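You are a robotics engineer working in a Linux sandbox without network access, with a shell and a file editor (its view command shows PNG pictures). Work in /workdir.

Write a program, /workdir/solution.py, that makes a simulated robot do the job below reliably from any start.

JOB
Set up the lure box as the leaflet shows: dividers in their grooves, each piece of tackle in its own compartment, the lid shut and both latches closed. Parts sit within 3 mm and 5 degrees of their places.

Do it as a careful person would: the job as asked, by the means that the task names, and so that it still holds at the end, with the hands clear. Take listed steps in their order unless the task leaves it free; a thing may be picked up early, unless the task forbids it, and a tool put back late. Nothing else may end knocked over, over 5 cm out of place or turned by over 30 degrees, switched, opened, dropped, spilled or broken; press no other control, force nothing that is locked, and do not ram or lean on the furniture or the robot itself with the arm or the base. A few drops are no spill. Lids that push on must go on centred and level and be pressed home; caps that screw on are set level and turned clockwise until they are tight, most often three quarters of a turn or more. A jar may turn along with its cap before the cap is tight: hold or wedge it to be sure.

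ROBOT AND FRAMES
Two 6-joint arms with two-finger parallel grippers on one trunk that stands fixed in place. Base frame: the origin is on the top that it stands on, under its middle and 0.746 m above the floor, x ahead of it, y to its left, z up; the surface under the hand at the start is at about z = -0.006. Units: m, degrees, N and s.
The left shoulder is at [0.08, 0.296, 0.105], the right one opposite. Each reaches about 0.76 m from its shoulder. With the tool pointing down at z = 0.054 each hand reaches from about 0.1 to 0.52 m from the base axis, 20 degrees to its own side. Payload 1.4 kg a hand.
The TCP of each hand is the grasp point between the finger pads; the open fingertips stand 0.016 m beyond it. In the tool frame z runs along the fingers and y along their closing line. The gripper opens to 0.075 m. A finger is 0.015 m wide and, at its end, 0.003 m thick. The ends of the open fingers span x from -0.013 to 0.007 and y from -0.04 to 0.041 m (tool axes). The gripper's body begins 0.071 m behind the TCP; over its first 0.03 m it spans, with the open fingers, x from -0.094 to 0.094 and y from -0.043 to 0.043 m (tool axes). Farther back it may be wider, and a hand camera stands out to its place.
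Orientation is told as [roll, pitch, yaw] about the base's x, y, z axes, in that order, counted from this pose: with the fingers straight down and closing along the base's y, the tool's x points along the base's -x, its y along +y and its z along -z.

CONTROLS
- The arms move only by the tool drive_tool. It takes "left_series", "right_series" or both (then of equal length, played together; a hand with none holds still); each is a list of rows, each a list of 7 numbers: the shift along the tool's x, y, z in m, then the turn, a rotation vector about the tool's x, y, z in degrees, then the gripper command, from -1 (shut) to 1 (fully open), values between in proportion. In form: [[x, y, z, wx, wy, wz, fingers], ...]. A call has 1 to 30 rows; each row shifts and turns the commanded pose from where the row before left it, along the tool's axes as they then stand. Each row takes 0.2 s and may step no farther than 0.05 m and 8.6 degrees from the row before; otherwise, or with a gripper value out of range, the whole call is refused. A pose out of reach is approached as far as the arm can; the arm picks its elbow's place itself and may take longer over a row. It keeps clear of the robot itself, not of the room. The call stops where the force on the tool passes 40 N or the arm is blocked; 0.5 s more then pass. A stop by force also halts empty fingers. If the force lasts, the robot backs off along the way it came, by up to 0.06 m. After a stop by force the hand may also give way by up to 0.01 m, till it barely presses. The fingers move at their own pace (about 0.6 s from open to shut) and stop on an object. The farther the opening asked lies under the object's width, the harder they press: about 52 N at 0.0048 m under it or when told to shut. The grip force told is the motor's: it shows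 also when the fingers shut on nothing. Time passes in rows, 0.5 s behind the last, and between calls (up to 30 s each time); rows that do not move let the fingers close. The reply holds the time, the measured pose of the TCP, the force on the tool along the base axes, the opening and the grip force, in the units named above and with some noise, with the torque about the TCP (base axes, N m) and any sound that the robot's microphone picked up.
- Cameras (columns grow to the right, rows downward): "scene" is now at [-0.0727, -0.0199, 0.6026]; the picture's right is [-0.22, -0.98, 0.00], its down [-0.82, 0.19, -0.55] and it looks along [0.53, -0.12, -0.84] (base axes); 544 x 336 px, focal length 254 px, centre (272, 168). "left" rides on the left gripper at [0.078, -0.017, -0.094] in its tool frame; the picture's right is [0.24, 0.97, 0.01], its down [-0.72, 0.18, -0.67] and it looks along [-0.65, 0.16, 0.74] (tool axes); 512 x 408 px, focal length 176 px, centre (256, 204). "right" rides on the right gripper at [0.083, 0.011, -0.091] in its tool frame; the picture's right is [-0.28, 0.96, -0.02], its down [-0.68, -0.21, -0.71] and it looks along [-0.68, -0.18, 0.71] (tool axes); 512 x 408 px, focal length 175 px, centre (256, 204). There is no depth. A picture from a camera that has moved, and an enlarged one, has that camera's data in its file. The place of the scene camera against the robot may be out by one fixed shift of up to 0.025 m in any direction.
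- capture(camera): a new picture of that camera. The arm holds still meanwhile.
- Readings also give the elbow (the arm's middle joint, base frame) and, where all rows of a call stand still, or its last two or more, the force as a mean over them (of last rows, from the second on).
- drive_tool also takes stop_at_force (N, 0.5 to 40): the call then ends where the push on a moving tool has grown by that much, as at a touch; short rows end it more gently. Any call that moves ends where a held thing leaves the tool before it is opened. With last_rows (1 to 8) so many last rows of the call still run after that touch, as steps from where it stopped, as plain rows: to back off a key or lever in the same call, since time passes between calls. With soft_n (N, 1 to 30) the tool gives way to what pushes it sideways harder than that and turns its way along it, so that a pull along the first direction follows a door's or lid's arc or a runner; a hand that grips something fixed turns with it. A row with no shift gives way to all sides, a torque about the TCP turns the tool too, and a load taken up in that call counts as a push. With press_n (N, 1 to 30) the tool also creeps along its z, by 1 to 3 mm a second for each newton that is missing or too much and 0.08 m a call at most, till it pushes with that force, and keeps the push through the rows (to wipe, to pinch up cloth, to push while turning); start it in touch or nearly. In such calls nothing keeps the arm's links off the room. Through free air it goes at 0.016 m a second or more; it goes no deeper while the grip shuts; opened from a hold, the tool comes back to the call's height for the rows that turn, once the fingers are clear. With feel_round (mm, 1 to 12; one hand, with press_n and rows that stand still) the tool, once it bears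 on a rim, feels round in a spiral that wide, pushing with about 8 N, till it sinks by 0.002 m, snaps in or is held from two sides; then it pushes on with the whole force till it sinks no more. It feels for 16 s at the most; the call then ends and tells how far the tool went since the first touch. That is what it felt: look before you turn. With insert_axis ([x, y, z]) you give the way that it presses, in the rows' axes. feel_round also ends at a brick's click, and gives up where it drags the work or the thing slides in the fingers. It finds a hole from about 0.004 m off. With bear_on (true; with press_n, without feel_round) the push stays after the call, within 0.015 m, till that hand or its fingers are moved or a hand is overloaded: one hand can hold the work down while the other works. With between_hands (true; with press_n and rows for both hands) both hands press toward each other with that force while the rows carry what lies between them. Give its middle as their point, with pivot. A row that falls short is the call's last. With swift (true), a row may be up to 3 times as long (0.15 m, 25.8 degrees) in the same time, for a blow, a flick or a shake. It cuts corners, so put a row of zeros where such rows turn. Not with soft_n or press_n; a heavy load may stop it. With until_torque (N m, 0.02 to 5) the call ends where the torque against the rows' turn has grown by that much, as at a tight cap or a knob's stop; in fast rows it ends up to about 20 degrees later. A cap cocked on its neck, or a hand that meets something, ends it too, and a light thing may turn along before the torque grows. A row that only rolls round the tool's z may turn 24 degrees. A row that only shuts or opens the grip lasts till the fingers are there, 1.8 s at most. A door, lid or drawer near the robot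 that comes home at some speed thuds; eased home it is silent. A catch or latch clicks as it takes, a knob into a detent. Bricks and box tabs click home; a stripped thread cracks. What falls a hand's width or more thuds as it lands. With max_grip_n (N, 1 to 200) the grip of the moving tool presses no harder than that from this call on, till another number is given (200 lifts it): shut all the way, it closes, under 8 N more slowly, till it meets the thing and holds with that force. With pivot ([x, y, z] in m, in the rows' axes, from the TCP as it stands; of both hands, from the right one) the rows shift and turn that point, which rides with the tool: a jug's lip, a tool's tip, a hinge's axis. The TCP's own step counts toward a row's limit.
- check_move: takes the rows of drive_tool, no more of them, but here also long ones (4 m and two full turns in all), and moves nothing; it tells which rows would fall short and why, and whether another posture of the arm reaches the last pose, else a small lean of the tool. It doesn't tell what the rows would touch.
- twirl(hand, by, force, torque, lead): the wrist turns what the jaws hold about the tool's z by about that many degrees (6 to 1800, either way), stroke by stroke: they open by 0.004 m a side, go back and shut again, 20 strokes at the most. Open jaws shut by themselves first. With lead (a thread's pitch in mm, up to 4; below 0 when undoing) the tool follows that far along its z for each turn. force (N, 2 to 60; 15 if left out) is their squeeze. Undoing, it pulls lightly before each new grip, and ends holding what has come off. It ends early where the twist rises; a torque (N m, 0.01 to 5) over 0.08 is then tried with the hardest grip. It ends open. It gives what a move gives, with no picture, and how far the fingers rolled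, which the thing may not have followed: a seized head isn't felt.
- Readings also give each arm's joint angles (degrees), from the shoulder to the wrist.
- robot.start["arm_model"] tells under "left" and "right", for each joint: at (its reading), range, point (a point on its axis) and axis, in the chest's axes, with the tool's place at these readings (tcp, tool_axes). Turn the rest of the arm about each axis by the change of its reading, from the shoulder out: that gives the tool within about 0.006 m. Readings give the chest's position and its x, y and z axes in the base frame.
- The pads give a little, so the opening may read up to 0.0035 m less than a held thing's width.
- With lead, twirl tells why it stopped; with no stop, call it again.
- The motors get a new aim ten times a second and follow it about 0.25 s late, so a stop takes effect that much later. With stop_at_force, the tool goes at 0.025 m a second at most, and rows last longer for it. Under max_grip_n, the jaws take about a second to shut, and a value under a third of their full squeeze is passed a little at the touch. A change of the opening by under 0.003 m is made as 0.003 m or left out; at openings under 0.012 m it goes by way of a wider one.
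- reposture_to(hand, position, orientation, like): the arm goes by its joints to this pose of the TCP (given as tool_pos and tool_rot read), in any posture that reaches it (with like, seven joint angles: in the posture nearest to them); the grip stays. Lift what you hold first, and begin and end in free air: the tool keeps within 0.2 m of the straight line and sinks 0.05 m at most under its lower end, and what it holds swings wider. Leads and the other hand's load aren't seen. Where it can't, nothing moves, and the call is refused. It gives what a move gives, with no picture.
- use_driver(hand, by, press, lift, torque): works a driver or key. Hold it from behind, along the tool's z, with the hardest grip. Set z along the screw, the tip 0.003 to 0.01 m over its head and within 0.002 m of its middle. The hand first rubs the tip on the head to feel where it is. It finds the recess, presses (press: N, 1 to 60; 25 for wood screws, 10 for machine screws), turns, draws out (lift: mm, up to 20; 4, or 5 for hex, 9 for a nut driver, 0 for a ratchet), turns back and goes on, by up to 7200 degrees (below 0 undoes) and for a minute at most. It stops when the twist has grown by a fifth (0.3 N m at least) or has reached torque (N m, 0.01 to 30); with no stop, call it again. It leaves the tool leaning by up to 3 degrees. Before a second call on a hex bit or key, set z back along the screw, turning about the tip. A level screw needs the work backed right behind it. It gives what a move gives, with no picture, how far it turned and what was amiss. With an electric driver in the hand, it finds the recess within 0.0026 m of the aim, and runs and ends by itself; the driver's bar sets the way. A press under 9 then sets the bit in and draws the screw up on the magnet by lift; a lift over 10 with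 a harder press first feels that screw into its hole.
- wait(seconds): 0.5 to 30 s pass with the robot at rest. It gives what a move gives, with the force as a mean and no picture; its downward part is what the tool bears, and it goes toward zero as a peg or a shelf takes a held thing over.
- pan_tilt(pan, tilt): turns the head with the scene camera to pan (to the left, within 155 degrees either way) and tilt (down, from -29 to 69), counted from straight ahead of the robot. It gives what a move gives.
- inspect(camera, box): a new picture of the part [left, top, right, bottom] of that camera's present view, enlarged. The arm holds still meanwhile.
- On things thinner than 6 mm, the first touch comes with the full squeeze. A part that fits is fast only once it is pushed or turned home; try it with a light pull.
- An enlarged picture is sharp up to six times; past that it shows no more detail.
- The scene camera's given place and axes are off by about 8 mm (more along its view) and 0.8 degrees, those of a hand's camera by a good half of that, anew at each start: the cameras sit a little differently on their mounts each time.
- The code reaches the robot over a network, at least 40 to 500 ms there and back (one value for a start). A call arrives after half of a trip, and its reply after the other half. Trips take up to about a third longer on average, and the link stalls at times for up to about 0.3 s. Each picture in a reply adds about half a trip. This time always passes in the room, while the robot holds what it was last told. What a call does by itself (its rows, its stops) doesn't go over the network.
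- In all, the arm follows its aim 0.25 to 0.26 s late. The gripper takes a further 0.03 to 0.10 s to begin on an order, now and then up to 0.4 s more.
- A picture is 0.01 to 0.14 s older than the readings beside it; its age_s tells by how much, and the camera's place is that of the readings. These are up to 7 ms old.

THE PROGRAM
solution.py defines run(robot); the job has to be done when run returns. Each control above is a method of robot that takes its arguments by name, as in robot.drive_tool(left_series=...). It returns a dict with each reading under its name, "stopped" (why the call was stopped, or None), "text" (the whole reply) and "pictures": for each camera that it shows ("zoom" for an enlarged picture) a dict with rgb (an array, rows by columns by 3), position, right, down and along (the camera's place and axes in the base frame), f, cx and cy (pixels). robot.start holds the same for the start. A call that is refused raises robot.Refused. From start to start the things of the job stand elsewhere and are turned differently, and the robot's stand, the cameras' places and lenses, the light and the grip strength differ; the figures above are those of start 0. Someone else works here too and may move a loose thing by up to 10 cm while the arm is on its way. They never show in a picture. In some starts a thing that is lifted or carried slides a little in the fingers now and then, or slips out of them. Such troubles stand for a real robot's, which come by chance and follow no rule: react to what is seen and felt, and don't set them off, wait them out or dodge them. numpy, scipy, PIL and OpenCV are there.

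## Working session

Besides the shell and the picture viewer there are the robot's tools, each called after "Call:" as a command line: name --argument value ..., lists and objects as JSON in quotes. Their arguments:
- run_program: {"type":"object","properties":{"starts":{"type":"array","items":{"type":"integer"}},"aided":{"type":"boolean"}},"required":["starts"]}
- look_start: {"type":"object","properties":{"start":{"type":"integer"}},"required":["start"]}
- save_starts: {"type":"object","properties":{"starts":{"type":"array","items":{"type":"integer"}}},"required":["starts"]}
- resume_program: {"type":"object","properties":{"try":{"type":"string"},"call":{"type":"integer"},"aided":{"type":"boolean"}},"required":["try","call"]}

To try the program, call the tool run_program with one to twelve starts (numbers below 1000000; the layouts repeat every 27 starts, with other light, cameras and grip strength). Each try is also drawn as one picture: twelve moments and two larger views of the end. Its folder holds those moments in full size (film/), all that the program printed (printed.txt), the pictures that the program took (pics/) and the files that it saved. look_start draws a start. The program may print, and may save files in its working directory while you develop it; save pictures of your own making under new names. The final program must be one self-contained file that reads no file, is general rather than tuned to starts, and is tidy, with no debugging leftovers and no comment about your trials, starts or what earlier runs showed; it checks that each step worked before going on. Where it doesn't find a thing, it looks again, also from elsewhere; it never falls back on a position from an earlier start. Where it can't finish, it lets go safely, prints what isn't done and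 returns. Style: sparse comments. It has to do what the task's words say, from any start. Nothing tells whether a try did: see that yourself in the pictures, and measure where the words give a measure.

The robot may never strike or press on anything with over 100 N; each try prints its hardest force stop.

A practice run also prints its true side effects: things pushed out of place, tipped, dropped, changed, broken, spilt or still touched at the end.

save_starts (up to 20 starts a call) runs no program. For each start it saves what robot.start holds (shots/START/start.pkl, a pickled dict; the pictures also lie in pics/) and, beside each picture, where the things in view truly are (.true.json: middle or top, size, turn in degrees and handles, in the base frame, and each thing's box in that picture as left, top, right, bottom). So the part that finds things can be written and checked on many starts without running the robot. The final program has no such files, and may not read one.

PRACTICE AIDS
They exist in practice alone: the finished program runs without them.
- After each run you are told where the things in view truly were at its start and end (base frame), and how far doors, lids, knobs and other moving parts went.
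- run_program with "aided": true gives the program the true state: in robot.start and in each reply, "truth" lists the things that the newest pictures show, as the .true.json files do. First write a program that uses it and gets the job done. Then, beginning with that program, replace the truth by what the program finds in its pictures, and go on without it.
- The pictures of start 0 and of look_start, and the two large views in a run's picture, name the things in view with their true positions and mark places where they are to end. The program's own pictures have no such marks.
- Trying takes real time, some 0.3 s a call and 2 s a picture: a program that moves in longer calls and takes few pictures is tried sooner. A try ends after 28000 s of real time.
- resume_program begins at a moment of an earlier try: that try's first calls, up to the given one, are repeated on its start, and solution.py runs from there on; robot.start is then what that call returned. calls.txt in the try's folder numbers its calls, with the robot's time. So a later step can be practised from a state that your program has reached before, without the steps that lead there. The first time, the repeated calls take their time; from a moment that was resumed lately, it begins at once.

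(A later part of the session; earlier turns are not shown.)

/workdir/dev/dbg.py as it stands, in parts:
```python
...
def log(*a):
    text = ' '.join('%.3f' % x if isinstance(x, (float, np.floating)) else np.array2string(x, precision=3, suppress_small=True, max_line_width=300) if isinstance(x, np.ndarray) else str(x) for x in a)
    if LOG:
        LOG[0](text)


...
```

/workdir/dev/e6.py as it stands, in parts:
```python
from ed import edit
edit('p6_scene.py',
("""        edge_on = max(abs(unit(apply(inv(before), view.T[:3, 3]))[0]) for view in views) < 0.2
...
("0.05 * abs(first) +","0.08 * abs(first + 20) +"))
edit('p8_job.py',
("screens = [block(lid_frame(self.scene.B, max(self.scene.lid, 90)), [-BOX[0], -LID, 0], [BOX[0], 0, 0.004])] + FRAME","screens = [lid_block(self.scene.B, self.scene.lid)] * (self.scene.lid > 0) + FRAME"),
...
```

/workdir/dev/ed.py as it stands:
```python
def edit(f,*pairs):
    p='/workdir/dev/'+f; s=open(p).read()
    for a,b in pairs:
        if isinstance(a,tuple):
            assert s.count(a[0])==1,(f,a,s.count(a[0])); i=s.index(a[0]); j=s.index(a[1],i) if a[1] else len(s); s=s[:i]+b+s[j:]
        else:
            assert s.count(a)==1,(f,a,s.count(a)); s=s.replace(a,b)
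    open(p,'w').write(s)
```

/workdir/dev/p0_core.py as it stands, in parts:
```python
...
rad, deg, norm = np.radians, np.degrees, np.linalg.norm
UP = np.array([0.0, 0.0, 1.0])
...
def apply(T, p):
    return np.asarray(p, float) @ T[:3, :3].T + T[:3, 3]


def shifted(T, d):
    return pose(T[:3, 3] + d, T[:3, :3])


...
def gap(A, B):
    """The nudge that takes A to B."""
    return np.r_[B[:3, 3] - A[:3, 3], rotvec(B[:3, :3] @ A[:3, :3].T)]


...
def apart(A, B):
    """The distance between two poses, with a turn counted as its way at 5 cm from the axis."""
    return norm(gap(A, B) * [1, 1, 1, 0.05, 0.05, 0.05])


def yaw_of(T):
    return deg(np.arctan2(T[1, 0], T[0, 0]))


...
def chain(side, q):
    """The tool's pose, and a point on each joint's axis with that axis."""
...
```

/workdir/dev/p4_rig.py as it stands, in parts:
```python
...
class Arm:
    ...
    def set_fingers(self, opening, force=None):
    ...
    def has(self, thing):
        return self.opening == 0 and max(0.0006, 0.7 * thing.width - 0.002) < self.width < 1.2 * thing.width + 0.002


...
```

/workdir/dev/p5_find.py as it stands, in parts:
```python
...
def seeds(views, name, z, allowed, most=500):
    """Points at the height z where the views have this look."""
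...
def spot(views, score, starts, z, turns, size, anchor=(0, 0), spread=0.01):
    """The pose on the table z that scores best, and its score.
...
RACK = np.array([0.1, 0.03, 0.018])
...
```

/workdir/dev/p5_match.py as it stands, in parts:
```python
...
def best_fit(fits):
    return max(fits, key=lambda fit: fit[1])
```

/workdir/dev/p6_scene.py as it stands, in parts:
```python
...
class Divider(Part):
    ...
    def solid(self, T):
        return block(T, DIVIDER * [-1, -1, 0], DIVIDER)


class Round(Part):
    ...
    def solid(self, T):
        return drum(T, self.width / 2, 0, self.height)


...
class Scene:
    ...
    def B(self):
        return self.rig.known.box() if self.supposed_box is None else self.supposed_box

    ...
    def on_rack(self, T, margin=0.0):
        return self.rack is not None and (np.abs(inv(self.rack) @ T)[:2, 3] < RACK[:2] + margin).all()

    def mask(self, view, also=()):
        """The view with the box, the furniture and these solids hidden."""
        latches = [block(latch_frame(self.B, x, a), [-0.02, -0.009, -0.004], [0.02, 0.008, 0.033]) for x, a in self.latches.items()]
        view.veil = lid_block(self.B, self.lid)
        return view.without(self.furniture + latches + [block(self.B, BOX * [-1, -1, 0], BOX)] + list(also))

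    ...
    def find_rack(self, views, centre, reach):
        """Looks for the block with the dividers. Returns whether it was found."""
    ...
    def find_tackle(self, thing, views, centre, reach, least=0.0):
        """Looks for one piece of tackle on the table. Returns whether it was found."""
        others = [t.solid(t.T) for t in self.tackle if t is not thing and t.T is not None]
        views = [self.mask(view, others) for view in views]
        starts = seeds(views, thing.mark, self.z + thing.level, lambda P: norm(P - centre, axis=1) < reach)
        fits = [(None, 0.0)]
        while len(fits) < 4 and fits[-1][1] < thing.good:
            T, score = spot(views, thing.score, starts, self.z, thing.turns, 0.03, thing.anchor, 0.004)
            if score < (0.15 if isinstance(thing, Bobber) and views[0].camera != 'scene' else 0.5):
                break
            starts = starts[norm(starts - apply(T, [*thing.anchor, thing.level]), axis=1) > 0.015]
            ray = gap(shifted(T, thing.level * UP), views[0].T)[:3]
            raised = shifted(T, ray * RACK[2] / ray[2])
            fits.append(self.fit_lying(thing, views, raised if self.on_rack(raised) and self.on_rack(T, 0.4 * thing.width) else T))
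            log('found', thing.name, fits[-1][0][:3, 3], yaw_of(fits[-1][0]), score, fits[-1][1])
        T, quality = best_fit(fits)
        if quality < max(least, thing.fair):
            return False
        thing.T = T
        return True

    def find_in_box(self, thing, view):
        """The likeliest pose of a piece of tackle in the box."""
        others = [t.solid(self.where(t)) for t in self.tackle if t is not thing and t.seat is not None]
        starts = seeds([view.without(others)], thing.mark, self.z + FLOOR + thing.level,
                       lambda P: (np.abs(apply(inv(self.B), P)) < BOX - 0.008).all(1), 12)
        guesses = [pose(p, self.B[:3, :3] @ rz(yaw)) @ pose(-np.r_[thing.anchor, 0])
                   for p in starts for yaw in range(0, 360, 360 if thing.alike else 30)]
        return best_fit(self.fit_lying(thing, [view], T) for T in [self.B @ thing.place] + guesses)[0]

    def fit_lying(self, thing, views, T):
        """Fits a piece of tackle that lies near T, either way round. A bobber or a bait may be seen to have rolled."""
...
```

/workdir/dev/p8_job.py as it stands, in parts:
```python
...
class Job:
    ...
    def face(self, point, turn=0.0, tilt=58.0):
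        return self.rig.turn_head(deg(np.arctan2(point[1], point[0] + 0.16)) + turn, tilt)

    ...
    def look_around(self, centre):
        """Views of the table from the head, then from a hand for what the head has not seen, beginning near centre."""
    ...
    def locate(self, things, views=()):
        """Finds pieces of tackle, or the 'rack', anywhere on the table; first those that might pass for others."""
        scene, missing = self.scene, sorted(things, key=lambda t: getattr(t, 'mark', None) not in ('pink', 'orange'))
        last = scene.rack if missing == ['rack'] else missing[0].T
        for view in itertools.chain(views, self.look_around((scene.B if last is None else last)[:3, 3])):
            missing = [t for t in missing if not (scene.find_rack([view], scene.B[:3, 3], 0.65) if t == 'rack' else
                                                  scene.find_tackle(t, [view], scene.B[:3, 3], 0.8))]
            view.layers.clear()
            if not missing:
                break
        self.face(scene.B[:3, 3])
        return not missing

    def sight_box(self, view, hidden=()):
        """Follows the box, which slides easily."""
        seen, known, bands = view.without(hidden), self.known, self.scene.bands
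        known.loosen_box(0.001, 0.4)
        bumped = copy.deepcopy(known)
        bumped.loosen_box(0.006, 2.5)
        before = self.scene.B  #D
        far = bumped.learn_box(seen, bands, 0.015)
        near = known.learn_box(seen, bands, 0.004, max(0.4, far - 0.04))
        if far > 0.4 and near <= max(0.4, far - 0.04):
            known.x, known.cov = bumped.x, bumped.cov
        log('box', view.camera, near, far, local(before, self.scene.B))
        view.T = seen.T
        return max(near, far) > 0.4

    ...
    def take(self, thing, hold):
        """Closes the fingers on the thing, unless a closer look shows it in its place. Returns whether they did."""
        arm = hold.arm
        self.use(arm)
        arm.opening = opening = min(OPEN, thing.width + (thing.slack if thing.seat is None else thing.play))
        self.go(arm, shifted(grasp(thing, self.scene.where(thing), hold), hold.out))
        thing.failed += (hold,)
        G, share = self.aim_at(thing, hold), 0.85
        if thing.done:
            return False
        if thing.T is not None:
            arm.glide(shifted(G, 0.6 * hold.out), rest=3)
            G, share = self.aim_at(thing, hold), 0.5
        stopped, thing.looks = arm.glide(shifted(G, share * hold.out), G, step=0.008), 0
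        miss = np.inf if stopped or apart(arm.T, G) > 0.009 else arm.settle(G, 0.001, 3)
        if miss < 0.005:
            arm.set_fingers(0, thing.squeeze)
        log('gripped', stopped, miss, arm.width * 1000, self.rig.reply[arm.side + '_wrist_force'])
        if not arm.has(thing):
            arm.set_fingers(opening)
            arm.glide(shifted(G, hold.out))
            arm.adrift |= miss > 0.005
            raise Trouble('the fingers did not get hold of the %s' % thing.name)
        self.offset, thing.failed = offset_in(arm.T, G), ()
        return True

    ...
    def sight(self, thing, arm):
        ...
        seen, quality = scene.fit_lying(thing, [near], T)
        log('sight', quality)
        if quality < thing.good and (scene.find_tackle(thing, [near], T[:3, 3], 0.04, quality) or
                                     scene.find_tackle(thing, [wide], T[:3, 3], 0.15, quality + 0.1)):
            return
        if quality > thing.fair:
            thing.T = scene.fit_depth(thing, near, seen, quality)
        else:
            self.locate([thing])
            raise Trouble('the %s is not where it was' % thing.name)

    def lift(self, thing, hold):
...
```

View /tmp/a.png

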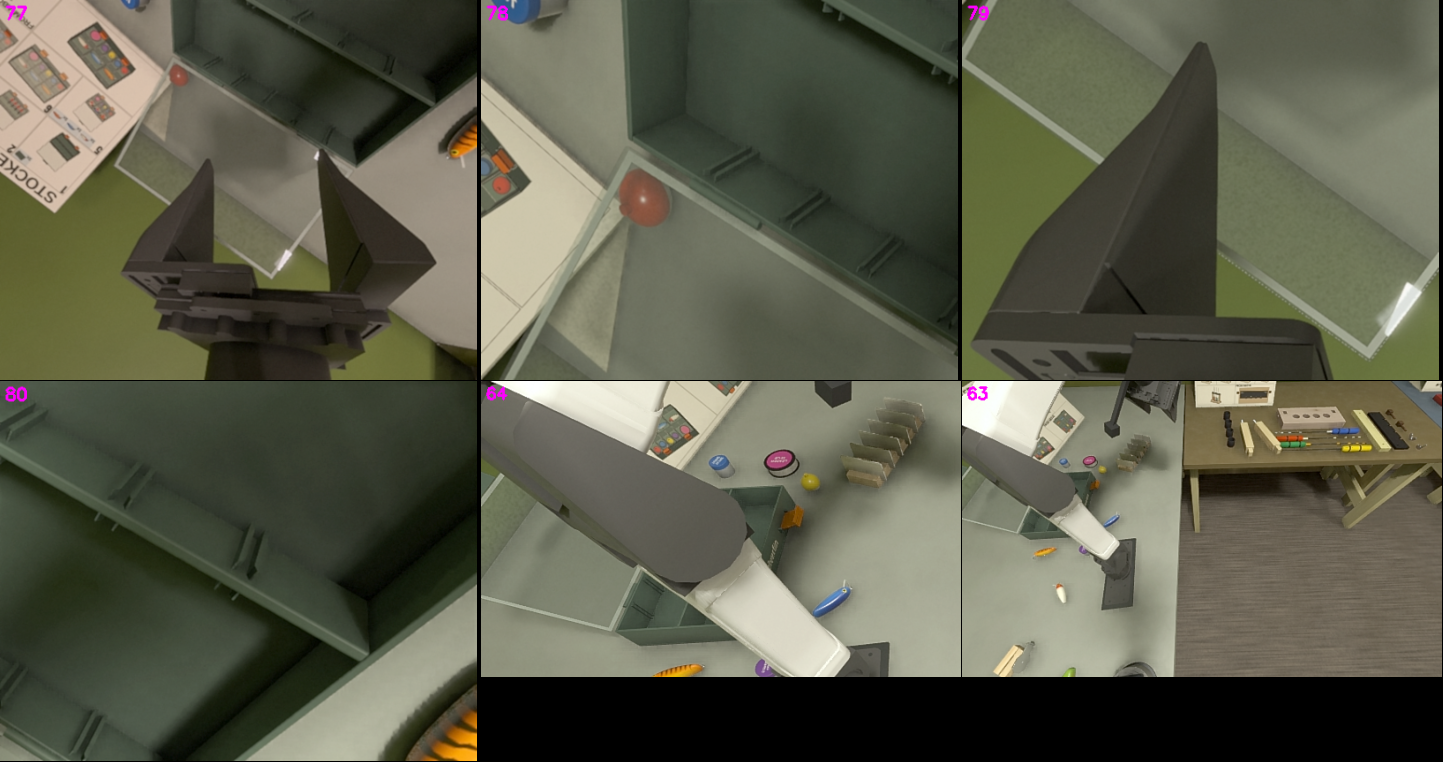

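```bash
cd /workdir/dev; cat > e1.py <<'E'
from ed import edit
edit('p6_scene.py',
(('        """Looks for one piece of tackle on the table. Returns whether it was found."""','    def find_in_box'),
'''        """Looks for one piece of tackle on the table. Returns how well its outline fits, or 0 if it is not found."""
        others = [t.solid(t.T) for t in self.tackle if t is not thing and t.T is not None]
        views = [self.mask(view, others) for view in views]
        starts = seeds(views, thing.mark, self.z + thing.level, lambda P: norm(P - centre, axis=1) < reach)
        fits, tried = [(None, 0.0)], []
        while len(fits) < 4 and len(tried) < 6 and fits[-1][1] < thing.good:
            T, score = spot(views, thing.score, starts, self.z, thing.turns, 0.03, thing.anchor, 0.004)
            if score < (0.15 if isinstance(thing, Bobber) and views[0].camera != 'scene' else 0.5):
                break
            repeats = sum(apart(T, other) < 0.002 for other in tried)
            tried.append(T)
            starts = starts[norm(starts - apply(T, [*thing.anchor, thing.level]), axis=1) > 0.015 + 0.025 * repeats]
            if not repeats:
                ray = gap(shifted(T, thing.level * UP), views[0].T)[:3]
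                raised = shifted(T, ray * RACK[2] / ray[2])
                fits.append(self.fit_lying(thing, views, raised if self.on_rack(raised) and self.on_rack(T, 0.4 * thing.width) else T))
                log('found', thing.name, fits[-1][0][:3, 3], yaw_of(fits[-1][0]), score, fits[-1][1])
        T, quality = best_fit(fits)
        if quality < max(least, thing.fair):
            return 0
        thing.T = T
        return quality

    def tell_apart(self, thing, view):
        """Forgets where a piece of tackle is if the view shows another of its colour there."""
        T, thing.T = thing.T, None
        if not any(self.find_tackle(twin, [view], T[:3, 3], 0.04, twin.good)
                   for twin in self.tackle if twin is not thing and twin.mark == thing.mark and twin.seat is None):
            thing.T = T

'''))
edit('p8_job.py',
(('        """Finds pieces of tackle, or the \'rack\', anywhere','    def sight_box'),
'''        """Finds pieces of tackle, or the 'rack', anywhere on the table; first those that might pass for others.

        The head looks on for as long as a find is in doubt.
        """
        scene, missing = self.scene, sorted(things, key=lambda t: getattr(t, 'mark', None) not in ('pink', 'orange'))
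        last, best = scene.rack if missing == ['rack'] else missing[0].T, dict.fromkeys(missing, 0)
        for k, view in enumerate(itertools.chain(views, self.look_around((scene.B if last is None else last)[:3, 3])), -len(views)):
            for t in missing:
                best[t] = (scene.find_rack([view], scene.B[:3, 3], 0.65) if t == 'rack' else
                           scene.find_tackle(t, [view], scene.B[:3, 3], 0.8, best[t] + 0.05)) or best[t]
            missing = [t for t in missing if best[t] <= getattr(t, 'good', 0) * (k < 3)]
            view.layers.clear()
            if not missing:
                break
        self.face(scene.B[:3, 3])
        return not missing

'''),
('''        else:
            self.locate([thing])
            raise''','''        else:
            scene.tell_apart(thing, near)
            self.locate([thing])
            raise'''),
('''        if not arm.has(thing):
            arm.set_fingers(opening)''','''        by_the_tip = isinstance(thing, Bait) and arm.width < thing.width - 0.003 - 0.001 * len(thing.failed)
        if by_the_tip or not arm.has(thing):
            arm.set_fingers(opening)'''))
E
python3 e1.py; grep -n "def apart" -A4 p0_core.py; sh mk.sh r10; cat final.sh; cat fin.sh
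```

```text
83:def apart(A, B):
84-    """The distance between two poses, with a turn counted as its way at 5 cm from the axis."""
85-    return norm(gap(A, B) * [1, 1, 1, 0.05, 0.05, 0.05])
86-
87-
#!/bin/sh
cd /workdir; cat dev/p[0-9]_*.py | grep -v '^ *log(\|#D$' > solution.py; python3 -c "import solution"; wc solution.py
#!/bin/sh
# fin.sh RUN: the last look at each part
for d in /workdir/runs/$1_*; do echo "${d##*start} $(sed -n '/== check the filled/,$p' $d/out.txt | grep ' seat \|rolled\|keeled' | python3 -c "
import sys,re
o=[]
for l in sys.stdin:
    m=re.search(r'seat (.*) (\S+) \[(.*)\]',l)
    if m:
        v=[float(x) for x in m[3].split()]
        if 'divider' not in m[1] or max(map(abs,v))>1.5: o.append('%s %.2f:%.1f/%.0f'%(''.join(w[0] for w in m[1].split()),float(m[2]),(v[0]**2+v[1]**2)**.5,max(map(abs,v[3:]))))
    else: o.append(l.split()[2][:1].upper())
print(' '.join(o).replace(' 0.',' .'))")"; done
```

Call:
run_program --starts '[472,475,480,481,482,483,484,485,486,487]'

```text
start 472: the program ran to its end; ended at 1425 s after 892 calls; force stops 0; side effects: none; picture: runs/060_start472/film.png
truly, at the start (base frame, m): lure box middle [0.283, -0.579, 0.017], turned -93.0 degrees; divider middle [0.07, -0.755, 0.02], turned -113.0 degrees; divider middle [0.056, -0.786, 0.02], turned -113.0 degrees; divider middle [0.043, -0.817, 0.02], turned -113.0 degrees; divider middle [0.029, -0.848, 0.02], turned -113.0 degrees; divider middle [0.016, -0.88, 0.02], turned -113.0 degrees; divider middle [0.002, -0.911, 0.02], turned -113.0 degrees; round bobber middle [0.411, -0.738, 0.011], turned -3.0 degrees; split shot tub middle [0.333, -0.807, 0.008], turned 66.0 degrees; round bobber middle [0.166, -0.743, 0.011],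 turned 80.0 degrees; leader spool middle [0.229, -0.808, 0.003], turned -5.0 degrees; small crankbait middle [0.307, -0.39, 0.003], turned -166.0 degrees; small crankbait middle [0.102, -0.489, 0.003], turned 41.0 degrees; small crankbait middle [0.225, -0.251, 0.003], turned 117.0 degrees; lure lower shell middle [0.268, 0.277, 0.019], turned -96.0 degrees; treble hook middle [0.291, 0.459, 0.003], turned -102.0 degrees
truly, at the end (base frame, m): lure box middle [0.308, -0.573, 0.017], turned -82.0 degrees; divider middle [0.257, -0.492, 0.018], turned 98.0 degrees; divider middle [0.264, -0.535, 0.018], turned 98.0 degrees; divider middle [0.27, -0.579, 0.018], turned -82.0 degrees; divider middle [0.347, -0.523, 0.018], turned -82.0 degrees; divider middle [0.36, -0.61, 0.018], turned -82.0 degrees; round bobber middle [0.254, -0.47, 0.015], turned -86.0 degrees; split shot tub middle [0.261, -0.513, 0.012], turned 44.0 degrees; small crankbait middle [0.34, -0.48, 0.007], turned -82.0 degrees; small crankbait middle [0.352, -0.567, 0.007], turned -82.0 degrees; small crankbait middle [0.364, -0.655, 0.007], turned -82.0 degrees; lure lower shell middle [0.268, 0.277, 0.019], turned -96.0 degrees; treble hook middle [0.291, 0.459, 0.003], turned -102.0 degrees; lead weight middle [0.314, 0.082, 0.006], turned -96.0 degrees; lead weight middle [0.339, 0.075, 0.006], turned -64.0 degrees; leaflet middle [0.68, 0.237, 0.138], turned -96.0 degrees
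truly, parts that move: left lure box latch turns from 0 (shut) to 70 (open) degrees: 70 at the start, -0 to 70 on the way, -0 at the end; lure box lid turns from 0 (shut) to 130 (open) degrees: 130 at the start, -0 to 130 on the way, -0 at the end; right lure box latch turns from 0 (shut) to 70 (open) degrees: 70 at the start, -0 to 70 on the way, -0 at the end
END 1874 174 351

start 475: the program ran to its end; ended at 1414 s after 865 calls; force stops 0; side effects: none; picture: runs/060_start475/film.png
truly, at the start (base frame, m): lure box middle [0.314, -0.123, 0.016], turned -63.0 degrees; divider middle [0.227, -0.36, 0.019], turned -88.0 degrees; divider middle [0.242, -0.393, 0.019], turned -88.0 degrees; divider middle [0.244, -0.427, 0.019], turned -88.0 degrees; divider middle [0.245, -0.461, 0.019], turned -88.0 degrees; divider middle [0.262, -0.494, 0.019], turned -89.0 degrees; divider middle [0.247, -0.529, 0.019], turned -88.0 degrees; round bobber middle [0.044, -0.085, 0.01], turned -6.0 degrees; split shot tub middle [0.389, -0.494, 0.007], turned -177.0 degrees; round bobber middle [0.189, -0.185, 0.01], turned -149.0 degrees; swivel tub middle [0.436, -0.277, 0.007], turned 96.0 degrees; leader spool middle [0.52, -0.49, 0.002], turned -42.0 degrees; small crankbait middle [0.165, 0.09, 0.002], turned -20.0 degrees; small crankbait middle [0.275, 0.15, 0.002], turned 28.0 degrees; small crankbait middle [0.063, 0.14, 0.002], turned -164.0 degrees; divider block middle [0.244, -0.443, 0.002], turned -88.0 degrees
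truly, at the end (base frame, m): lure box middle [0.313, -0.122, 0.016], turned -62.0 degrees; divider middle [0.375, -0.14, 0.017], turned -62.0 degrees; divider middle [0.238, -0.061, 0.017], turned -62.0 degrees; divider middle [0.333, -0.062, 0.017], turned -62.0 degrees; divider middle [0.3, -0.179, 0.017], turned -62.0 degrees; divider middle [0.259, -0.101, 0.017], turned -62.0 degrees; divider middle [0.279, -0.139, 0.017], turned -62.0 degrees; round bobber middle [0.228, -0.043, 0.014], turned -8.0 degrees; split shot tub middle [0.248, -0.084, 0.011], turned -55.0 degrees; round bobber middle [0.27, -0.122, 0.014], turned -31.0 degrees; swivel tub middle [0.289, -0.159, 0.011], turned 33.0 degrees; leader spool middle [0.32, -0.218, 0.006], turned -14.0 degrees; small crankbait middle [0.311, -0.025, 0.006], turned -63.0 degrees; small crankbait middle [0.352, -0.103, 0.006], turned -62.0 degrees; small crankbait middle [0.393, -0.181, 0.006], turned -64.0 degrees; pine post middle [-0.119, -0.832, 0.01], turned -141.0 degrees
truly, parts that move: right lure box latch turns from 0 (shut) to 70 (open) degrees: 70 at the start, -0 to 70 on the way, -0 at the end; left lure box latch turns from 0 (shut) to 70 (open) degrees: 70 at the start, 0 to 70 on the way, -0 at the end; lure box lid turns from 0 (shut) to 130 (open) degrees: 130 at the start, -0 to 130 on the way, -0 at the end
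END 1767 176 363

start 480: the program ran to its end; ended at 1273 s after 767 calls; force stops 0; side effects: none; picture: runs/060_start480/film.png
truly, at the start (base frame, m): lure box middle [0.294, -0.147, 0.015], turned -54.0 degrees; divider middle [0.252, -0.384, 0.018], turned -54.0 degrees; divider middle [0.272, -0.411, 0.018], turned -54.0 degrees; divider middle [0.292, -0.439, 0.018], turned -54.0 degrees; divider middle [0.312, -0.467, 0.018], turned -54.0 degrees; divider middle [0.331, -0.494, 0.018], turned -54.0 degrees; divider middle [0.351, -0.522, 0.018], turned -54.0 degrees; round bobber middle [0.441, -0.255, 0.01], turned 104.0 degrees; split shot tub middle [0.478, -0.527, 0.007], turned -98.0 degrees; round bobber middle [0.202, -0.338, 0.01], turned -139.0 degrees; swivel tub middle [0.468, -0.41, 0.007], turned 105.0 degrees; leader spool middle [0.146, -0.208, 0.002], turned 175.0 degrees; small crankbait middle [0.336, 0.04, 0.002], turned -35.0 degrees; small crankbait middle [0.146, 0.035, 0.002], turned -51.0 degrees; small crankbait middle [0.064, 0.126, 0.002], turned -43.0 degrees; divider block middle [0.301, -0.452, 0.002], turned -54.0 degrees
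truly, at the end (base frame, m): lure box middle [0.294, -0.147, 0.015], turned -53.0 degrees; divider middle [0.21, -0.1, 0.016], turned 127.0 degrees; divider middle [0.289, -0.205, 0.016], turned 127.0 degrees; divider middle [0.357, -0.155, 0.016], turned -53.0 degrees; divider middle [0.236, -0.134, 0.016], turned 127.0 degrees; divider middle [0.263, -0.17, 0.016], turned 127.0 degrees; divider middle [0.304, -0.084, 0.016], turned 127.0 degrees; round bobber middle [0.196, -0.082, 0.014], turned -83.0 degrees; split shot tub middle [0.224, -0.117, 0.011], turned -151.0 degrees; round bobber middle [0.25, -0.152, 0.014], turned 123.0 degrees; swivel tub middle [0.277, -0.187, 0.011], turned 52.0 degrees; leader spool middle [0.317, -0.241, 0.006], turned -162.0 degrees; small crankbait middle [0.276, -0.051, 0.006], turned -53.0 degrees; small crankbait middle [0.328, -0.123, 0.006], turned -53.0 degrees; small crankbait middle [0.381, -0.193, 0.006], turned -53.0 degrees
truly, parts that move: right lure box latch turns from 0 (shut) to 70 (open) degrees: 70 at the start, -0 to 70 on the way, -0 at the end; lure box lid turns from 0 (shut) to 130 (open) degrees: 130 at the start, -0 to 130 on the way, -0 at the end; left lure box latch turns from 0 (shut) to 70 (open) degrees: 70 at the start, -0 to 70 on the way, -0 at the end
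END 1701 179 361

start 481: the program ran to its end; ended at 1433 s after 939 calls; force stops 0; side effects: none; picture: runs/060_start481/film.png
truly, at the start (base frame, m): lure box middle [0.263, -0.281, 0.023], turned -178.0 degrees; divider middle [0.151, -0.514, 0.026], turned -95.0 degrees; divider middle [0.148, -0.548, 0.026], turned -95.0 degrees; divider middle [0.146, -0.582, 0.026], turned -95.0 degrees; divider middle [0.143, -0.616, 0.026], turned -95.0 degrees; divider middle [0.14, -0.65, 0.026], turned -95.0 degrees; divider middle [0.137, -0.684, 0.026], turned -95.0 degrees; round bobber middle [0.419, -0.395, 0.017], turned 93.0 degrees; split shot tub middle [0.459, -0.322, 0.014], turned -150.0 degrees; round bobber middle [0.359, -0.674, 0.017], turned -2.0 degrees; swivel tub middle [0.4, -0.456, 0.014], turned -127.0 degrees; leader spool middle [0.415, 0.024, 0.009], turned -170.0 degrees; small crankbait middle [0.308, -0.007, 0.009], turned -41.0 degrees; small crankbait middle [0.436, -0.133, 0.009], turned 79.0 degrees; small crankbait middle [0.225, -0.094, 0.009], turned -36.0 degrees; lead weight middle [0.369, 0.275, 0.012], turned -41.0 degrees
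truly, at the end (base frame, m): lure box middle [0.287, -0.305, 0.023], turned -167.0 degrees; divider middle [0.254, -0.359, 0.024], turned -167.0 degrees; divider middle [0.34, -0.339, 0.024], turned 13.0 degrees; divider middle [0.278, -0.267, 0.024], turned 13.0 degrees; divider middle [0.236, -0.277, 0.024], turned 13.0 degrees; divider middle [0.322, -0.258, 0.024], turned -167.0 degrees; divider middle [0.364, -0.248, 0.024], turned -167.0 degrees; round bobber middle [0.388, -0.243, 0.021], turned 47.0 degrees; split shot tub middle [0.344, -0.252, 0.018], turned -138.0 degrees; round bobber middle [0.301, -0.262, 0.021], turned 11.0 degrees; swivel tub middle [0.258, -0.271, 0.018], turned -100.0 degrees; leader spool middle [0.191, -0.286, 0.013], turned -112.0 degrees; small crankbait middle [0.382, -0.329, 0.013], turned -167.0 degrees; small crankbait middle [0.296, -0.349, 0.013], turned -167.0 degrees; small crankbait middle [0.209, -0.366, 0.013], turned -166.0 degrees; pine post middle [-0.325, -0.712, 0.017], turned -178.0 degrees
truly, parts that move: lure box lid turns from 0 (shut) to 130 (open) degrees: 130 at the start, 97.3 to 130 on the way, 97.3 at the end; left lure box latch turns from 0 (shut) to 70 (open) degrees: 70 at the start, -0 to 70 on the way, -0 at the end; right lure box latch turns from 0 (shut) to 70 (open) degrees: 70 at the start, -0 to 70 on the way, -0 at the end
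END 1954 215 353

start 482: the simulator could not run this start; take another

start 483: the program ran to its end; ended at 1196 s after 719 calls; force stops 0; side effects: none; picture: runs/060_start483/film.png
truly, at the start (base frame, m): lure box middle [0.26, -0.105, 0.016], turned -34.0 degrees; divider middle [0.186, -0.335, 0.019], turned -36.0 degrees; divider middle [0.214, -0.354, 0.019], turned -36.0 degrees; divider middle [0.232, -0.384, 0.019], turned -35.0 degrees; divider middle [0.269, -0.394, 0.019], turned -36.0 degrees; divider middle [0.29, -0.421, 0.019], turned -37.0 degrees; divider middle [0.324, -0.434, 0.019], turned -36.0 degrees; round bobber middle [0.5, -0.366, 0.011], turned 22.0 degrees; split shot tub middle [0.029, -0.131, 0.008], turned 86.0 degrees; round bobber middle [0.464, -0.137, 0.011], turned 154.0 degrees; swivel tub middle [0.398, -0.327, 0.008], turned 63.0 degrees; leader spool middle [0.504, -0.25, 0.003], turned -100.0 degrees; small crankbait middle [0.191, 0.209, 0.003], turned 114.0 degrees; small crankbait middle [0.166, 0.109, 0.003], turned 63.0 degrees; small crankbait middle [0.155, -0.216, 0.003], turned -26.0 degrees; right lure box latch middle [0.265, -0.232, 0.022], turned to 70.0 degrees (shut 0.0, open 70.0)
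truly, at the end (base frame, m): lure box middle [0.262, -0.103, 0.016], turned -21.0 degrees; divider middle [0.319, -0.077, 0.017], turned -21.0 degrees; divider middle [0.249, -0.139, 0.017], turned 159.0 degrees; divider middle [0.208, -0.124, 0.017], turned 159.0 degrees; divider middle [0.167, -0.109, 0.017], turned 159.0 degrees; divider middle [0.237, -0.046, 0.017], turned -21.0 degrees; divider middle [0.29, -0.155, 0.017], turned -21.0 degrees; round bobber middle [0.145, -0.1, 0.015], turned -180.0 degrees; split shot tub middle [0.186, -0.117, 0.012], turned -100.0 degrees; round bobber middle [0.229, -0.131, 0.015], turned 104.0 degrees; swivel tub middle [0.27, -0.146, 0.012], turned 42.0 degrees; leader spool middle [0.332, -0.17, 0.007], turned -136.0 degrees; small crankbait middle [0.195, -0.032, 0.007], turned -21.0 degrees; small crankbait middle [0.279, -0.063, 0.007], turned -21.0 degrees; small crankbait middle [0.361, -0.095, 0.007], turned -21.0 degrees; pine post middle [-0.067, -0.89, 0.011], turned -128.0 degrees
truly, parts that move: right lure box latch turns from 0 (shut) to 70 (open) degrees: 70 at the start, -0 to 70 on the way, -0 at the end; lure box lid turns from 0 (shut) to 130 (open) degrees: 130 at the start, 91.8 to 130 on the way, 91.8 at the end; left lure box latch turns from 0 (shut) to 70 (open) degrees: 70 at the start, -0 to 70 on the way, -0 at the end
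END 1694 248 352

start 484: the program ran to its end; ended at 1052 s after 637 calls; force stops 0; side effects: none; picture: runs/060_start484/film.png
truly, at the start (base frame, m): lure box middle [0.231, -0.065, 0.02], turned -59.0 degrees; divider middle [0.294, -0.243, 0.023], turned -55.0 degrees; divider middle [0.314, -0.271, 0.023], turned -55.0 degrees; divider middle [0.333, -0.299, 0.023], turned -55.0 degrees; divider middle [0.352, -0.327, 0.023], turned -55.0 degrees; divider middle [0.372, -0.355, 0.023], turned -55.0 degrees; divider middle [0.391, -0.383, 0.023], turned -55.0 degrees; round bobber middle [0.417, -0.213, 0.015], turned 137.0 degrees; split shot tub middle [0.141, -0.229, 0.012], turned 97.0 degrees; round bobber middle [0.325, -0.522, 0.015], turned -18.0 degrees; swivel tub middle [0.076, -0.152, 0.012], turned -110.0 degrees; leader spool middle [0.509, -0.406, 0.007], turned 12.0 degrees; small crankbait middle [0.292, 0.168, 0.007], turned 89.0 degrees; small crankbait middle [0.225, 0.277, 0.007], turned 66.0 degrees; small crankbait middle [0.144, 0.144, 0.007], turned 16.0 degrees; divider block middle [0.342, -0.312, 0.007], turned -55.0 degrees
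truly, at the end (base frame, m): lure box middle [0.234, -0.066, 0.02], turned -59.0 degrees; divider middle [0.249, -0.004, 0.021], turned -58.0 degrees; divider middle [0.201, -0.086, 0.021], turned -59.0 degrees; divider middle [0.224, -0.124, 0.021], turned -59.0 degrees; divider middle [0.155, -0.011, 0.021], turned -59.0 degrees; divider middle [0.178, -0.049, 0.021], turned -59.0 degrees; divider middle [0.296, -0.08, 0.021], turned -59.0 degrees; round bobber middle [0.143, 0.008, 0.019], turned -101.0 degrees; split shot tub middle [0.168, -0.031, 0.016], turned -141.0 degrees; round bobber middle [0.189, -0.066, 0.019], turned 105.0 degrees; swivel tub middle [0.213, -0.105, 0.016], turned -63.0 degrees; leader spool middle [0.248, -0.16, 0.011], turned -46.0 degrees; small crankbait middle [0.224, 0.032, 0.011], turned -58.0 degrees; small crankbait middle [0.271, -0.044, 0.011], turned -59.0 degrees; small crankbait middle [0.316, -0.118, 0.011], turned -59.0 degrees; pine post middle [-0.07, -0.77, 0.015], turned -158.0 degrees
truly, parts that move: lure box lid turns from 0 (shut) to 130 (open) degrees: 130 at the start, 89.5 to 130 on the way, 89.5 at the end; right lure box latch turns from 0 (shut) to 70 (open) degrees: 70 at the start, -0 to 70 on the way, -0 at the end; left lure box latch turns from 0 (shut) to 70 (open) degrees: 70 at the start, -0 to 70 on the way, -0 at the end
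END 1426 142 356

start 485: the program ran to its end; ended at 1213 s after 780 calls; force stops 0; side effects: none; picture: runs/060_start485/film.png
truly, at the start (base frame, m): lure box middle [0.343, -0.163, 0.019], turned -60.0 degrees; divider middle [0.424, -0.383, 0.022], turned -67.0 degrees; divider middle [0.437, -0.414, 0.022], turned -67.0 degrees; divider middle [0.451, -0.446, 0.022], turned -67.0 degrees; divider middle [0.464, -0.477, 0.022], turned -67.0 degrees; divider middle [0.478, -0.508, 0.022], turned -67.0 degrees; divider middle [0.491, -0.539, 0.022], turned -67.0 degrees; round bobber middle [0.133, -0.371, 0.014], turned -126.0 degrees; split shot tub middle [0.52, -0.324, 0.011], turned -77.0 degrees; round bobber middle [0.629, -0.436, 0.014], turned 57.0 degrees; swivel tub middle [0.55, -0.401, 0.011], turned -74.0 degrees; leader spool middle [0.626, -0.526, 0.006], turned 5.0 degrees; small crankbait middle [0.148, 0.004, 0.006], turned -73.0 degrees; small crankbait middle [0.243, -0.306, 0.006], turned -139.0 degrees; small crankbait middle [0.277, 0.099, 0.006], turned 117.0 degrees; right lure box latch middle [0.292, -0.279, 0.025], turned to 70.0 degrees (shut 0.0, open 70.0)
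truly, at the end (base frame, m): lure box middle [0.342, -0.164, 0.019], turned -59.0 degrees; divider middle [0.264, -0.108, 0.02], turned -59.0 degrees; divider middle [0.286, -0.146, 0.02], turned -60.0 degrees; divider middle [0.308, -0.184, 0.02], turned -59.0 degrees; divider middle [0.331, -0.222, 0.02], turned -59.0 degrees; divider middle [0.358, -0.104, 0.02], turned -59.0 degrees; divider middle [0.403, -0.179, 0.02], turned -60.0 degrees; round bobber middle [0.253, -0.089, 0.018], turned -157.0 degrees; split shot tub middle [0.275, -0.127, 0.015], turned -137.0 degrees; round bobber middle [0.297, -0.165, 0.018], turned 177.0 degrees; swivel tub middle [0.32, -0.203, 0.015], turned -133.0 degrees; leader spool middle [0.354, -0.26, 0.01], turned 84.0 degrees; small crankbait middle [0.334, -0.069, 0.01], turned -59.0 degrees; small crankbait middle [0.38, -0.143, 0.01], turned -60.0 degrees; small crankbait middle [0.423, -0.219, 0.01], turned -59.0 degrees
truly, parts that move: right lure box latch turns from 0 (shut) to 70 (open) degrees: 70 at the start, -0 to 70 on the way, -0 at the end; lure box lid turns from 0 (shut) to 130 (open) degrees: 130 at the start, 88.3 to 130 on the way, 88.3 at the end; left lure box latch turns from 0 (shut) to 70 (open) degrees: 70 at the start, -0 to 70 on the way, -0 at the end
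END 1598 143 354

start 486: the program ran to its end; ended at 1463 s after 781 calls; force stops 0; side effects: none; picture: runs/060_start486/film.png
truly, at the start (base frame, m): lure box middle [0.359, -0.044, 0.021], turned 4.0 degrees; divider middle [0.463, -0.333, 0.024], turned -30.0 degrees; divider middle [0.492, -0.35, 0.024], turned -30.0 degrees; divider middle [0.522, -0.367, 0.024], turned -30.0 degrees; divider middle [0.551, -0.384, 0.024], turned -30.0 degrees; divider middle [0.581, -0.401, 0.024], turned -30.0 degrees; divider middle [0.621, -0.397, 0.024], turned -29.0 degrees; round bobber middle [0.33, -0.441, 0.016], turned -35.0 degrees; split shot tub middle [0.531, -0.217, 0.013], turned -176.0 degrees; round bobber middle [0.707, -0.245, 0.016], turned 85.0 degrees; swivel tub middle [0.627, -0.259, 0.013], turned 138.0 degrees; leader spool middle [0.226, -0.245, 0.008], turned -155.0 degrees; small crankbait middle [0.168, 0.064, 0.008], turned -3.0 degrees; small crankbait middle [0.096, 0.1, 0.008], turned -145.0 degrees; small crankbait middle [0.101, -0.046, 0.008], turned 1.0 degrees; lure box lid middle [0.347, 0.103, 0.11], turned to 130.0 degrees (shut 0.0, open 130.0)
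truly, at the end (base frame, m): lure box middle [0.356, -0.044, 0.021], turned 4.0 degrees; divider middle [0.27, -0.088, 0.022], turned 4.0 degrees; divider middle [0.315, -0.085, 0.022], turned -176.0 degrees; divider middle [0.358, -0.082, 0.022], turned -176.0 degrees; divider middle [0.403, -0.08, 0.022], turned 4.0 degrees; divider middle [0.31, -0.002, 0.022], turned 4.0 degrees; divider middle [0.397, 0.004, 0.022], turned 4.0 degrees; round bobber middle [0.248, -0.09, 0.02], turned -31.0 degrees; split shot tub middle [0.293, -0.086, 0.017], turned -172.0 degrees; round bobber middle [0.335, -0.084, 0.02], turned 77.0 degrees; swivel tub middle [0.382, -0.08, 0.017], turned 141.0 degrees; leader spool middle [0.447, -0.076, 0.012], turned 119.0 degrees; small crankbait middle [0.265, -0.006, 0.012], turned 4.0 degrees; small crankbait middle [0.354, -0.002, 0.012], turned 3.0 degrees; small crankbait middle [0.443, 0.004, 0.012], turned 4.0 degrees; lure box lid middle [0.356, -0.042, 0.046], turned to -0.0 degrees (shut 0.0, open 130.0)
truly, parts that move: lure box lid turns from 0 (shut) to 130 (open) degrees: 130 at the start, -0 to 130 on the way, -0 at the end; left lure box latch turns from 0 (shut) to 70 (open) degrees: 70 at the start, -0 to 70 on the way, -0 at the end; right lure box latch turns from 0 (shut) to 70 (open) degrees: 70 at the start, -0 to 70 on the way, -0 at the end
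END 1786 156 262

start 487: the program ran to its end; ended at 850 s after 460 calls; force stops 0; side effects: none; picture: runs/060_start487/film.png
truly, at the start (base frame, m): lure box middle [0.31, -0.555, 0.014], turned -171.0 degrees; divider middle [0.153, -0.711, 0.017], turned -74.0 degrees; divider middle [0.163, -0.744, 0.017], turned -74.0 degrees; divider middle [0.173, -0.776, 0.017], turned -74.0 degrees; divider middle [0.182, -0.809, 0.017], turned -74.0 degrees; divider middle [0.192, -0.842, 0.017], turned -74.0 degrees; divider middle [0.201, -0.874, 0.017], turned -74.0 degrees; split shot tub middle [0.316, -0.265, 0.006], turned -166.0 degrees; round bobber middle [0.352, -0.796, 0.009], turned -85.0 degrees; swivel tub middle [0.279, -1.003, 0.006], turned -94.0 degrees; leader spool middle [0.494, -0.92, 0.001], turned 117.0 degrees; small crankbait middle [0.484, -0.382, 0.001], turned 179.0 degrees; small crankbait middle [0.519, -0.442, 0.001], turned -169.0 degrees; small crankbait middle [0.576, -0.309, 0.001], turned -82.0 degrees; left lure box latch middle [0.369, -0.443, 0.02], turned to 70.0 degrees (shut 0.0, open 70.0); diving lip middle [0.305, -0.119, 0.018], turned -84.0 degrees
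truly, at the end (base frame, m): lure box middle [0.31, -0.556, 0.014], turned -170.0 degrees; divider middle [0.39, -0.504, 0.015], turned -170.0 degrees; divider middle [0.347, -0.511, 0.015], turned -170.0 degrees; divider middle [0.26, -0.526, 0.015], turned -170.0 degrees; divider middle [0.303, -0.518, 0.015], turned -170.0 degrees; divider middle [0.361, -0.593, 0.015], turned 10.0 degrees; split shot tub middle [0.316, -0.265, 0.006], turned -166.0 degrees; small crankbait middle [0.484, -0.382, 0.001], turned 179.0 degrees; small crankbait middle [0.519, -0.442, 0.001], turned -169.0 degrees; small crankbait middle [0.576, -0.309, 0.001], turned -82.0 degrees; lure lower shell middle [0.226, 0.24, 0.016], turned -84.0 degrees; leaflet middle [0.637, 0.285, 0.135], turned -84.0 degrees; lead weight middle [0.311, 0.058, 0.003], turned -84.0 degrees
truly, parts that move: left lure box latch turns from 0 (shut) to 70 (open) degrees: 70 at the start, 70 to 70 on the way, 70 at the end; right lure box latch turns from 0 (shut) to 70 (open) degrees: 70 at the start, 70 to 70 on the way, 70 at the end; lure box lid turns from 0 (shut) to 130 (open) degrees: 130 at the start, 130 to 130 on the way, 130 at the end
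Could not stow the red bobber: the red bobber is out of reach.
Not done: stow the red bobber; stow the split shot tub; stow the yellow bobber; stow the swivel tub; stow the leader spool; stow the orange crankbait; stow the blue crankbait; stow the white crankbait; check the filled box; shut the lid; close the left latch; close the right latch.
END 1265 280 351
```

```bash
cd /workdir; sh dev/fin.sh 060; python3 dev/st.py 060 | cut -c1-260; grep -E "found|rack \[" runs/060_start487/out.txt | head -20 | cut -c1-120
```

```text
472 d .73:0.4/0 d .73:0.3/0 d .59:0.5/0 rb .63:0.9/0 sst .54:0.4/0 yb .55:1.2/0 st .45:1.3/0 ls .38:1.6/0 oc .64:1.4/0 bc .59:0.6/0 wc .56:0.9/0
475 d .80:0.3/1 d .46:0.3/0 rb .72:0.8/0 sst .75:2.2/0 yb .70:0.6/0 st .81:3.0/0 ls .00:0.2/0 oc .51:0.6/0 bc .53:0.5/1 wc .59:0.7/2 st .74:3.5/0 st .74:0.4/0 ls .36:1.0/0
480 d .70:0.4/0 rb .51:0.9/0 sst .60:0.5/0 yb .53:0.2/0 st .48:1.7/0 ls .36:1.2/0 oc .48:0.9/0 bc .43:1.0/0 wc .39:0.9/0
481 d .64:0.3/0 d .55:0.6/0 rb .38:1.6/0 sst .39:1.5/0 yb .58:1.3/0 st .47:1.6/0 ls .38:1.8/0 oc .49:1.4/0 bc .55:0.8/1 wc .53:3.1/1 wc .46:2.5/1 wc .46:1.0/2
483 d .50:1.0/0 d .46:1.5/0 d .56:0.9/0 d .55:0.3/0 d .49:0.8/0 rb .64:1.1/0 sst .57:1.2/0 yb .61:0.6/0 st .51:0.9/0 ls .36:0.6/0 oc .50:1.6/0 bc .54:2.8/1 wc .62:1.1/0 bc .52:2.5/1 bc .48:0.9/0
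484 d .70:1.2/0 d .51:0.4/0 rb .61:1.6/0 sst .67:1.3/0 yb .59:1.8/0 st .57:0.4/0 ls .32:1.3/0 oc .51:2.0/0 bc .45:0.7/0 wc .46:0.9/1
485 d .50:1.3/0 d .63:0.6/0 rb .57:0.5/0 sst .61:0.6/0 yb .60:0.5/0 st .54:0.1/0 ls .53:0.6/0 oc .48:1.3/1 bc .55:1.4/0 wc .59:0.6/0
486 rb .61:0.9/0 sst .66:0.9/0 yb .57:1.2/0 st .56:1.8/0 ls .43:0.5/0 oc .43:1.6/2 bc .39:1.1/0 wc .43:1.4/1
487 
472 889 | d5@272 SLIDE:rack  | rb@377 SLIDE:box 6 | st@485 T:t shot tub is not where it was | bb@807 SLIDE:rack  | sl@838 H:thud | ll@858 H:click+
475 862 | cd@222 T:box is not where it was+ | bc@486 T: crankbait is not where it was many | sl@683 H:thud | ll@697 T:lure box is not to be seen T:box does not stay put++ H:click+
480 764 | oc@513 T:rankbait has turned in fingers+ many | wc@624 T: crankbait is not where it was | sl@698 H:thud | ll@733 H:click+
481 936 | d6@265 SLIDE:rack  | st@378 T:t shot tub is not where it was many | st@502 SLIDE:box 9 | wc@779 SLIDE:box 8++ | sl@888 H:thud | ll@907 H:click+
483 716 | bb@614 SLIDE:box 6 | sl@660 H:thud | ll@686 H:click+
484 634 | sl@569 H:thud | ll@596 H:click+
485 777 | sl@720 H:thud | ll@747 H:click+
486 778 | d5@163 SLIDE:rack  | yb@382 many | bb@677 SLIDE:rack  T:ngers did not get hold of rack SLIDE:rack  | sl@726 H:thud | ll@747 H:click+
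487 457 | d2@131 NO: SLIDE:box 4 | d3@177 SLIDE:rack + | rb@319 NO:+ T:red bobber is out of reach NO:+ T:red bobber is out of reach NO:+ T:red bobber is out of reach many NO:+ T:red bobber is out of reach NO:+ T:red bobber is out of reach NO:+ T:red bobber is 
49 73 found orange crankbait [ 0.483 -0.385 -0.005] 178.883 1.000 0.305
49 73 found red bobber [ 0.572 -0.293 -0.005] 0.000 0.540 0.083
49 73 found split shot tub [ 0.317 -0.266 -0.005] 0.000 1.000 0.723
49 73 found blue crankbait [ 0.518 -0.446 -0.005] -168.676 0.951 0.281
49 73 found blue crankbait [ 0.519 -0.446 -0.005] -167.845 0.952 0.285
49 73 found white crankbait [ 0.58  -0.31  -0.005] -81.791 1.129 0.348
58 89 found blue crankbait [ 0.513 -0.447 -0.005] -170.698 0.955 0.276
58 89 found blue crankbait [ 0.513 -0.447 -0.005] -170.709 0.956 0.276
58 89 rack [ 0.178 -0.795 -0.005] -73.444 0.543 True 0.438 20
58 89 rack [ 0.177 -0.795 -0.005] -73.498 0.543 True 0.402 20
64 106 found blue crankbait [ 0.519 -0.444 -0.005] -168.919 0.960 0.289
64 106 found blue crankbait [ 0.519 -0.444 -0.005] -168.912 0.959 0.289
68 112 found blue crankbait [ 0.515 -0.446 -0.005] -171.388 0.949 0.229
68 112 found blue crankbait [ 0.52  -0.446 -0.005] -167.742 0.948 0.261
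68 112 found blue crankbait [ 0.52  -0.446 -0.005] -167.833 0.947 0.260
72 122 found red bobber [ 0.443 -0.948 -0.005] 0.000 0.868 0.593
72 122 found yellow bobber [ 0.354 -0.803 -0.005] 0.000 0.717 0.471
72 122 found swivel tub [ 0.282 -1.013 -0.005] 0.000 0.877 0.520
97 160 found leader spool [ 0.498 -0.92  -0.005] 0.000 0.749 0.724
101 167 found red bobber [ 0.451 -0.945 -0.005] 0.000 0.564 0.675
```

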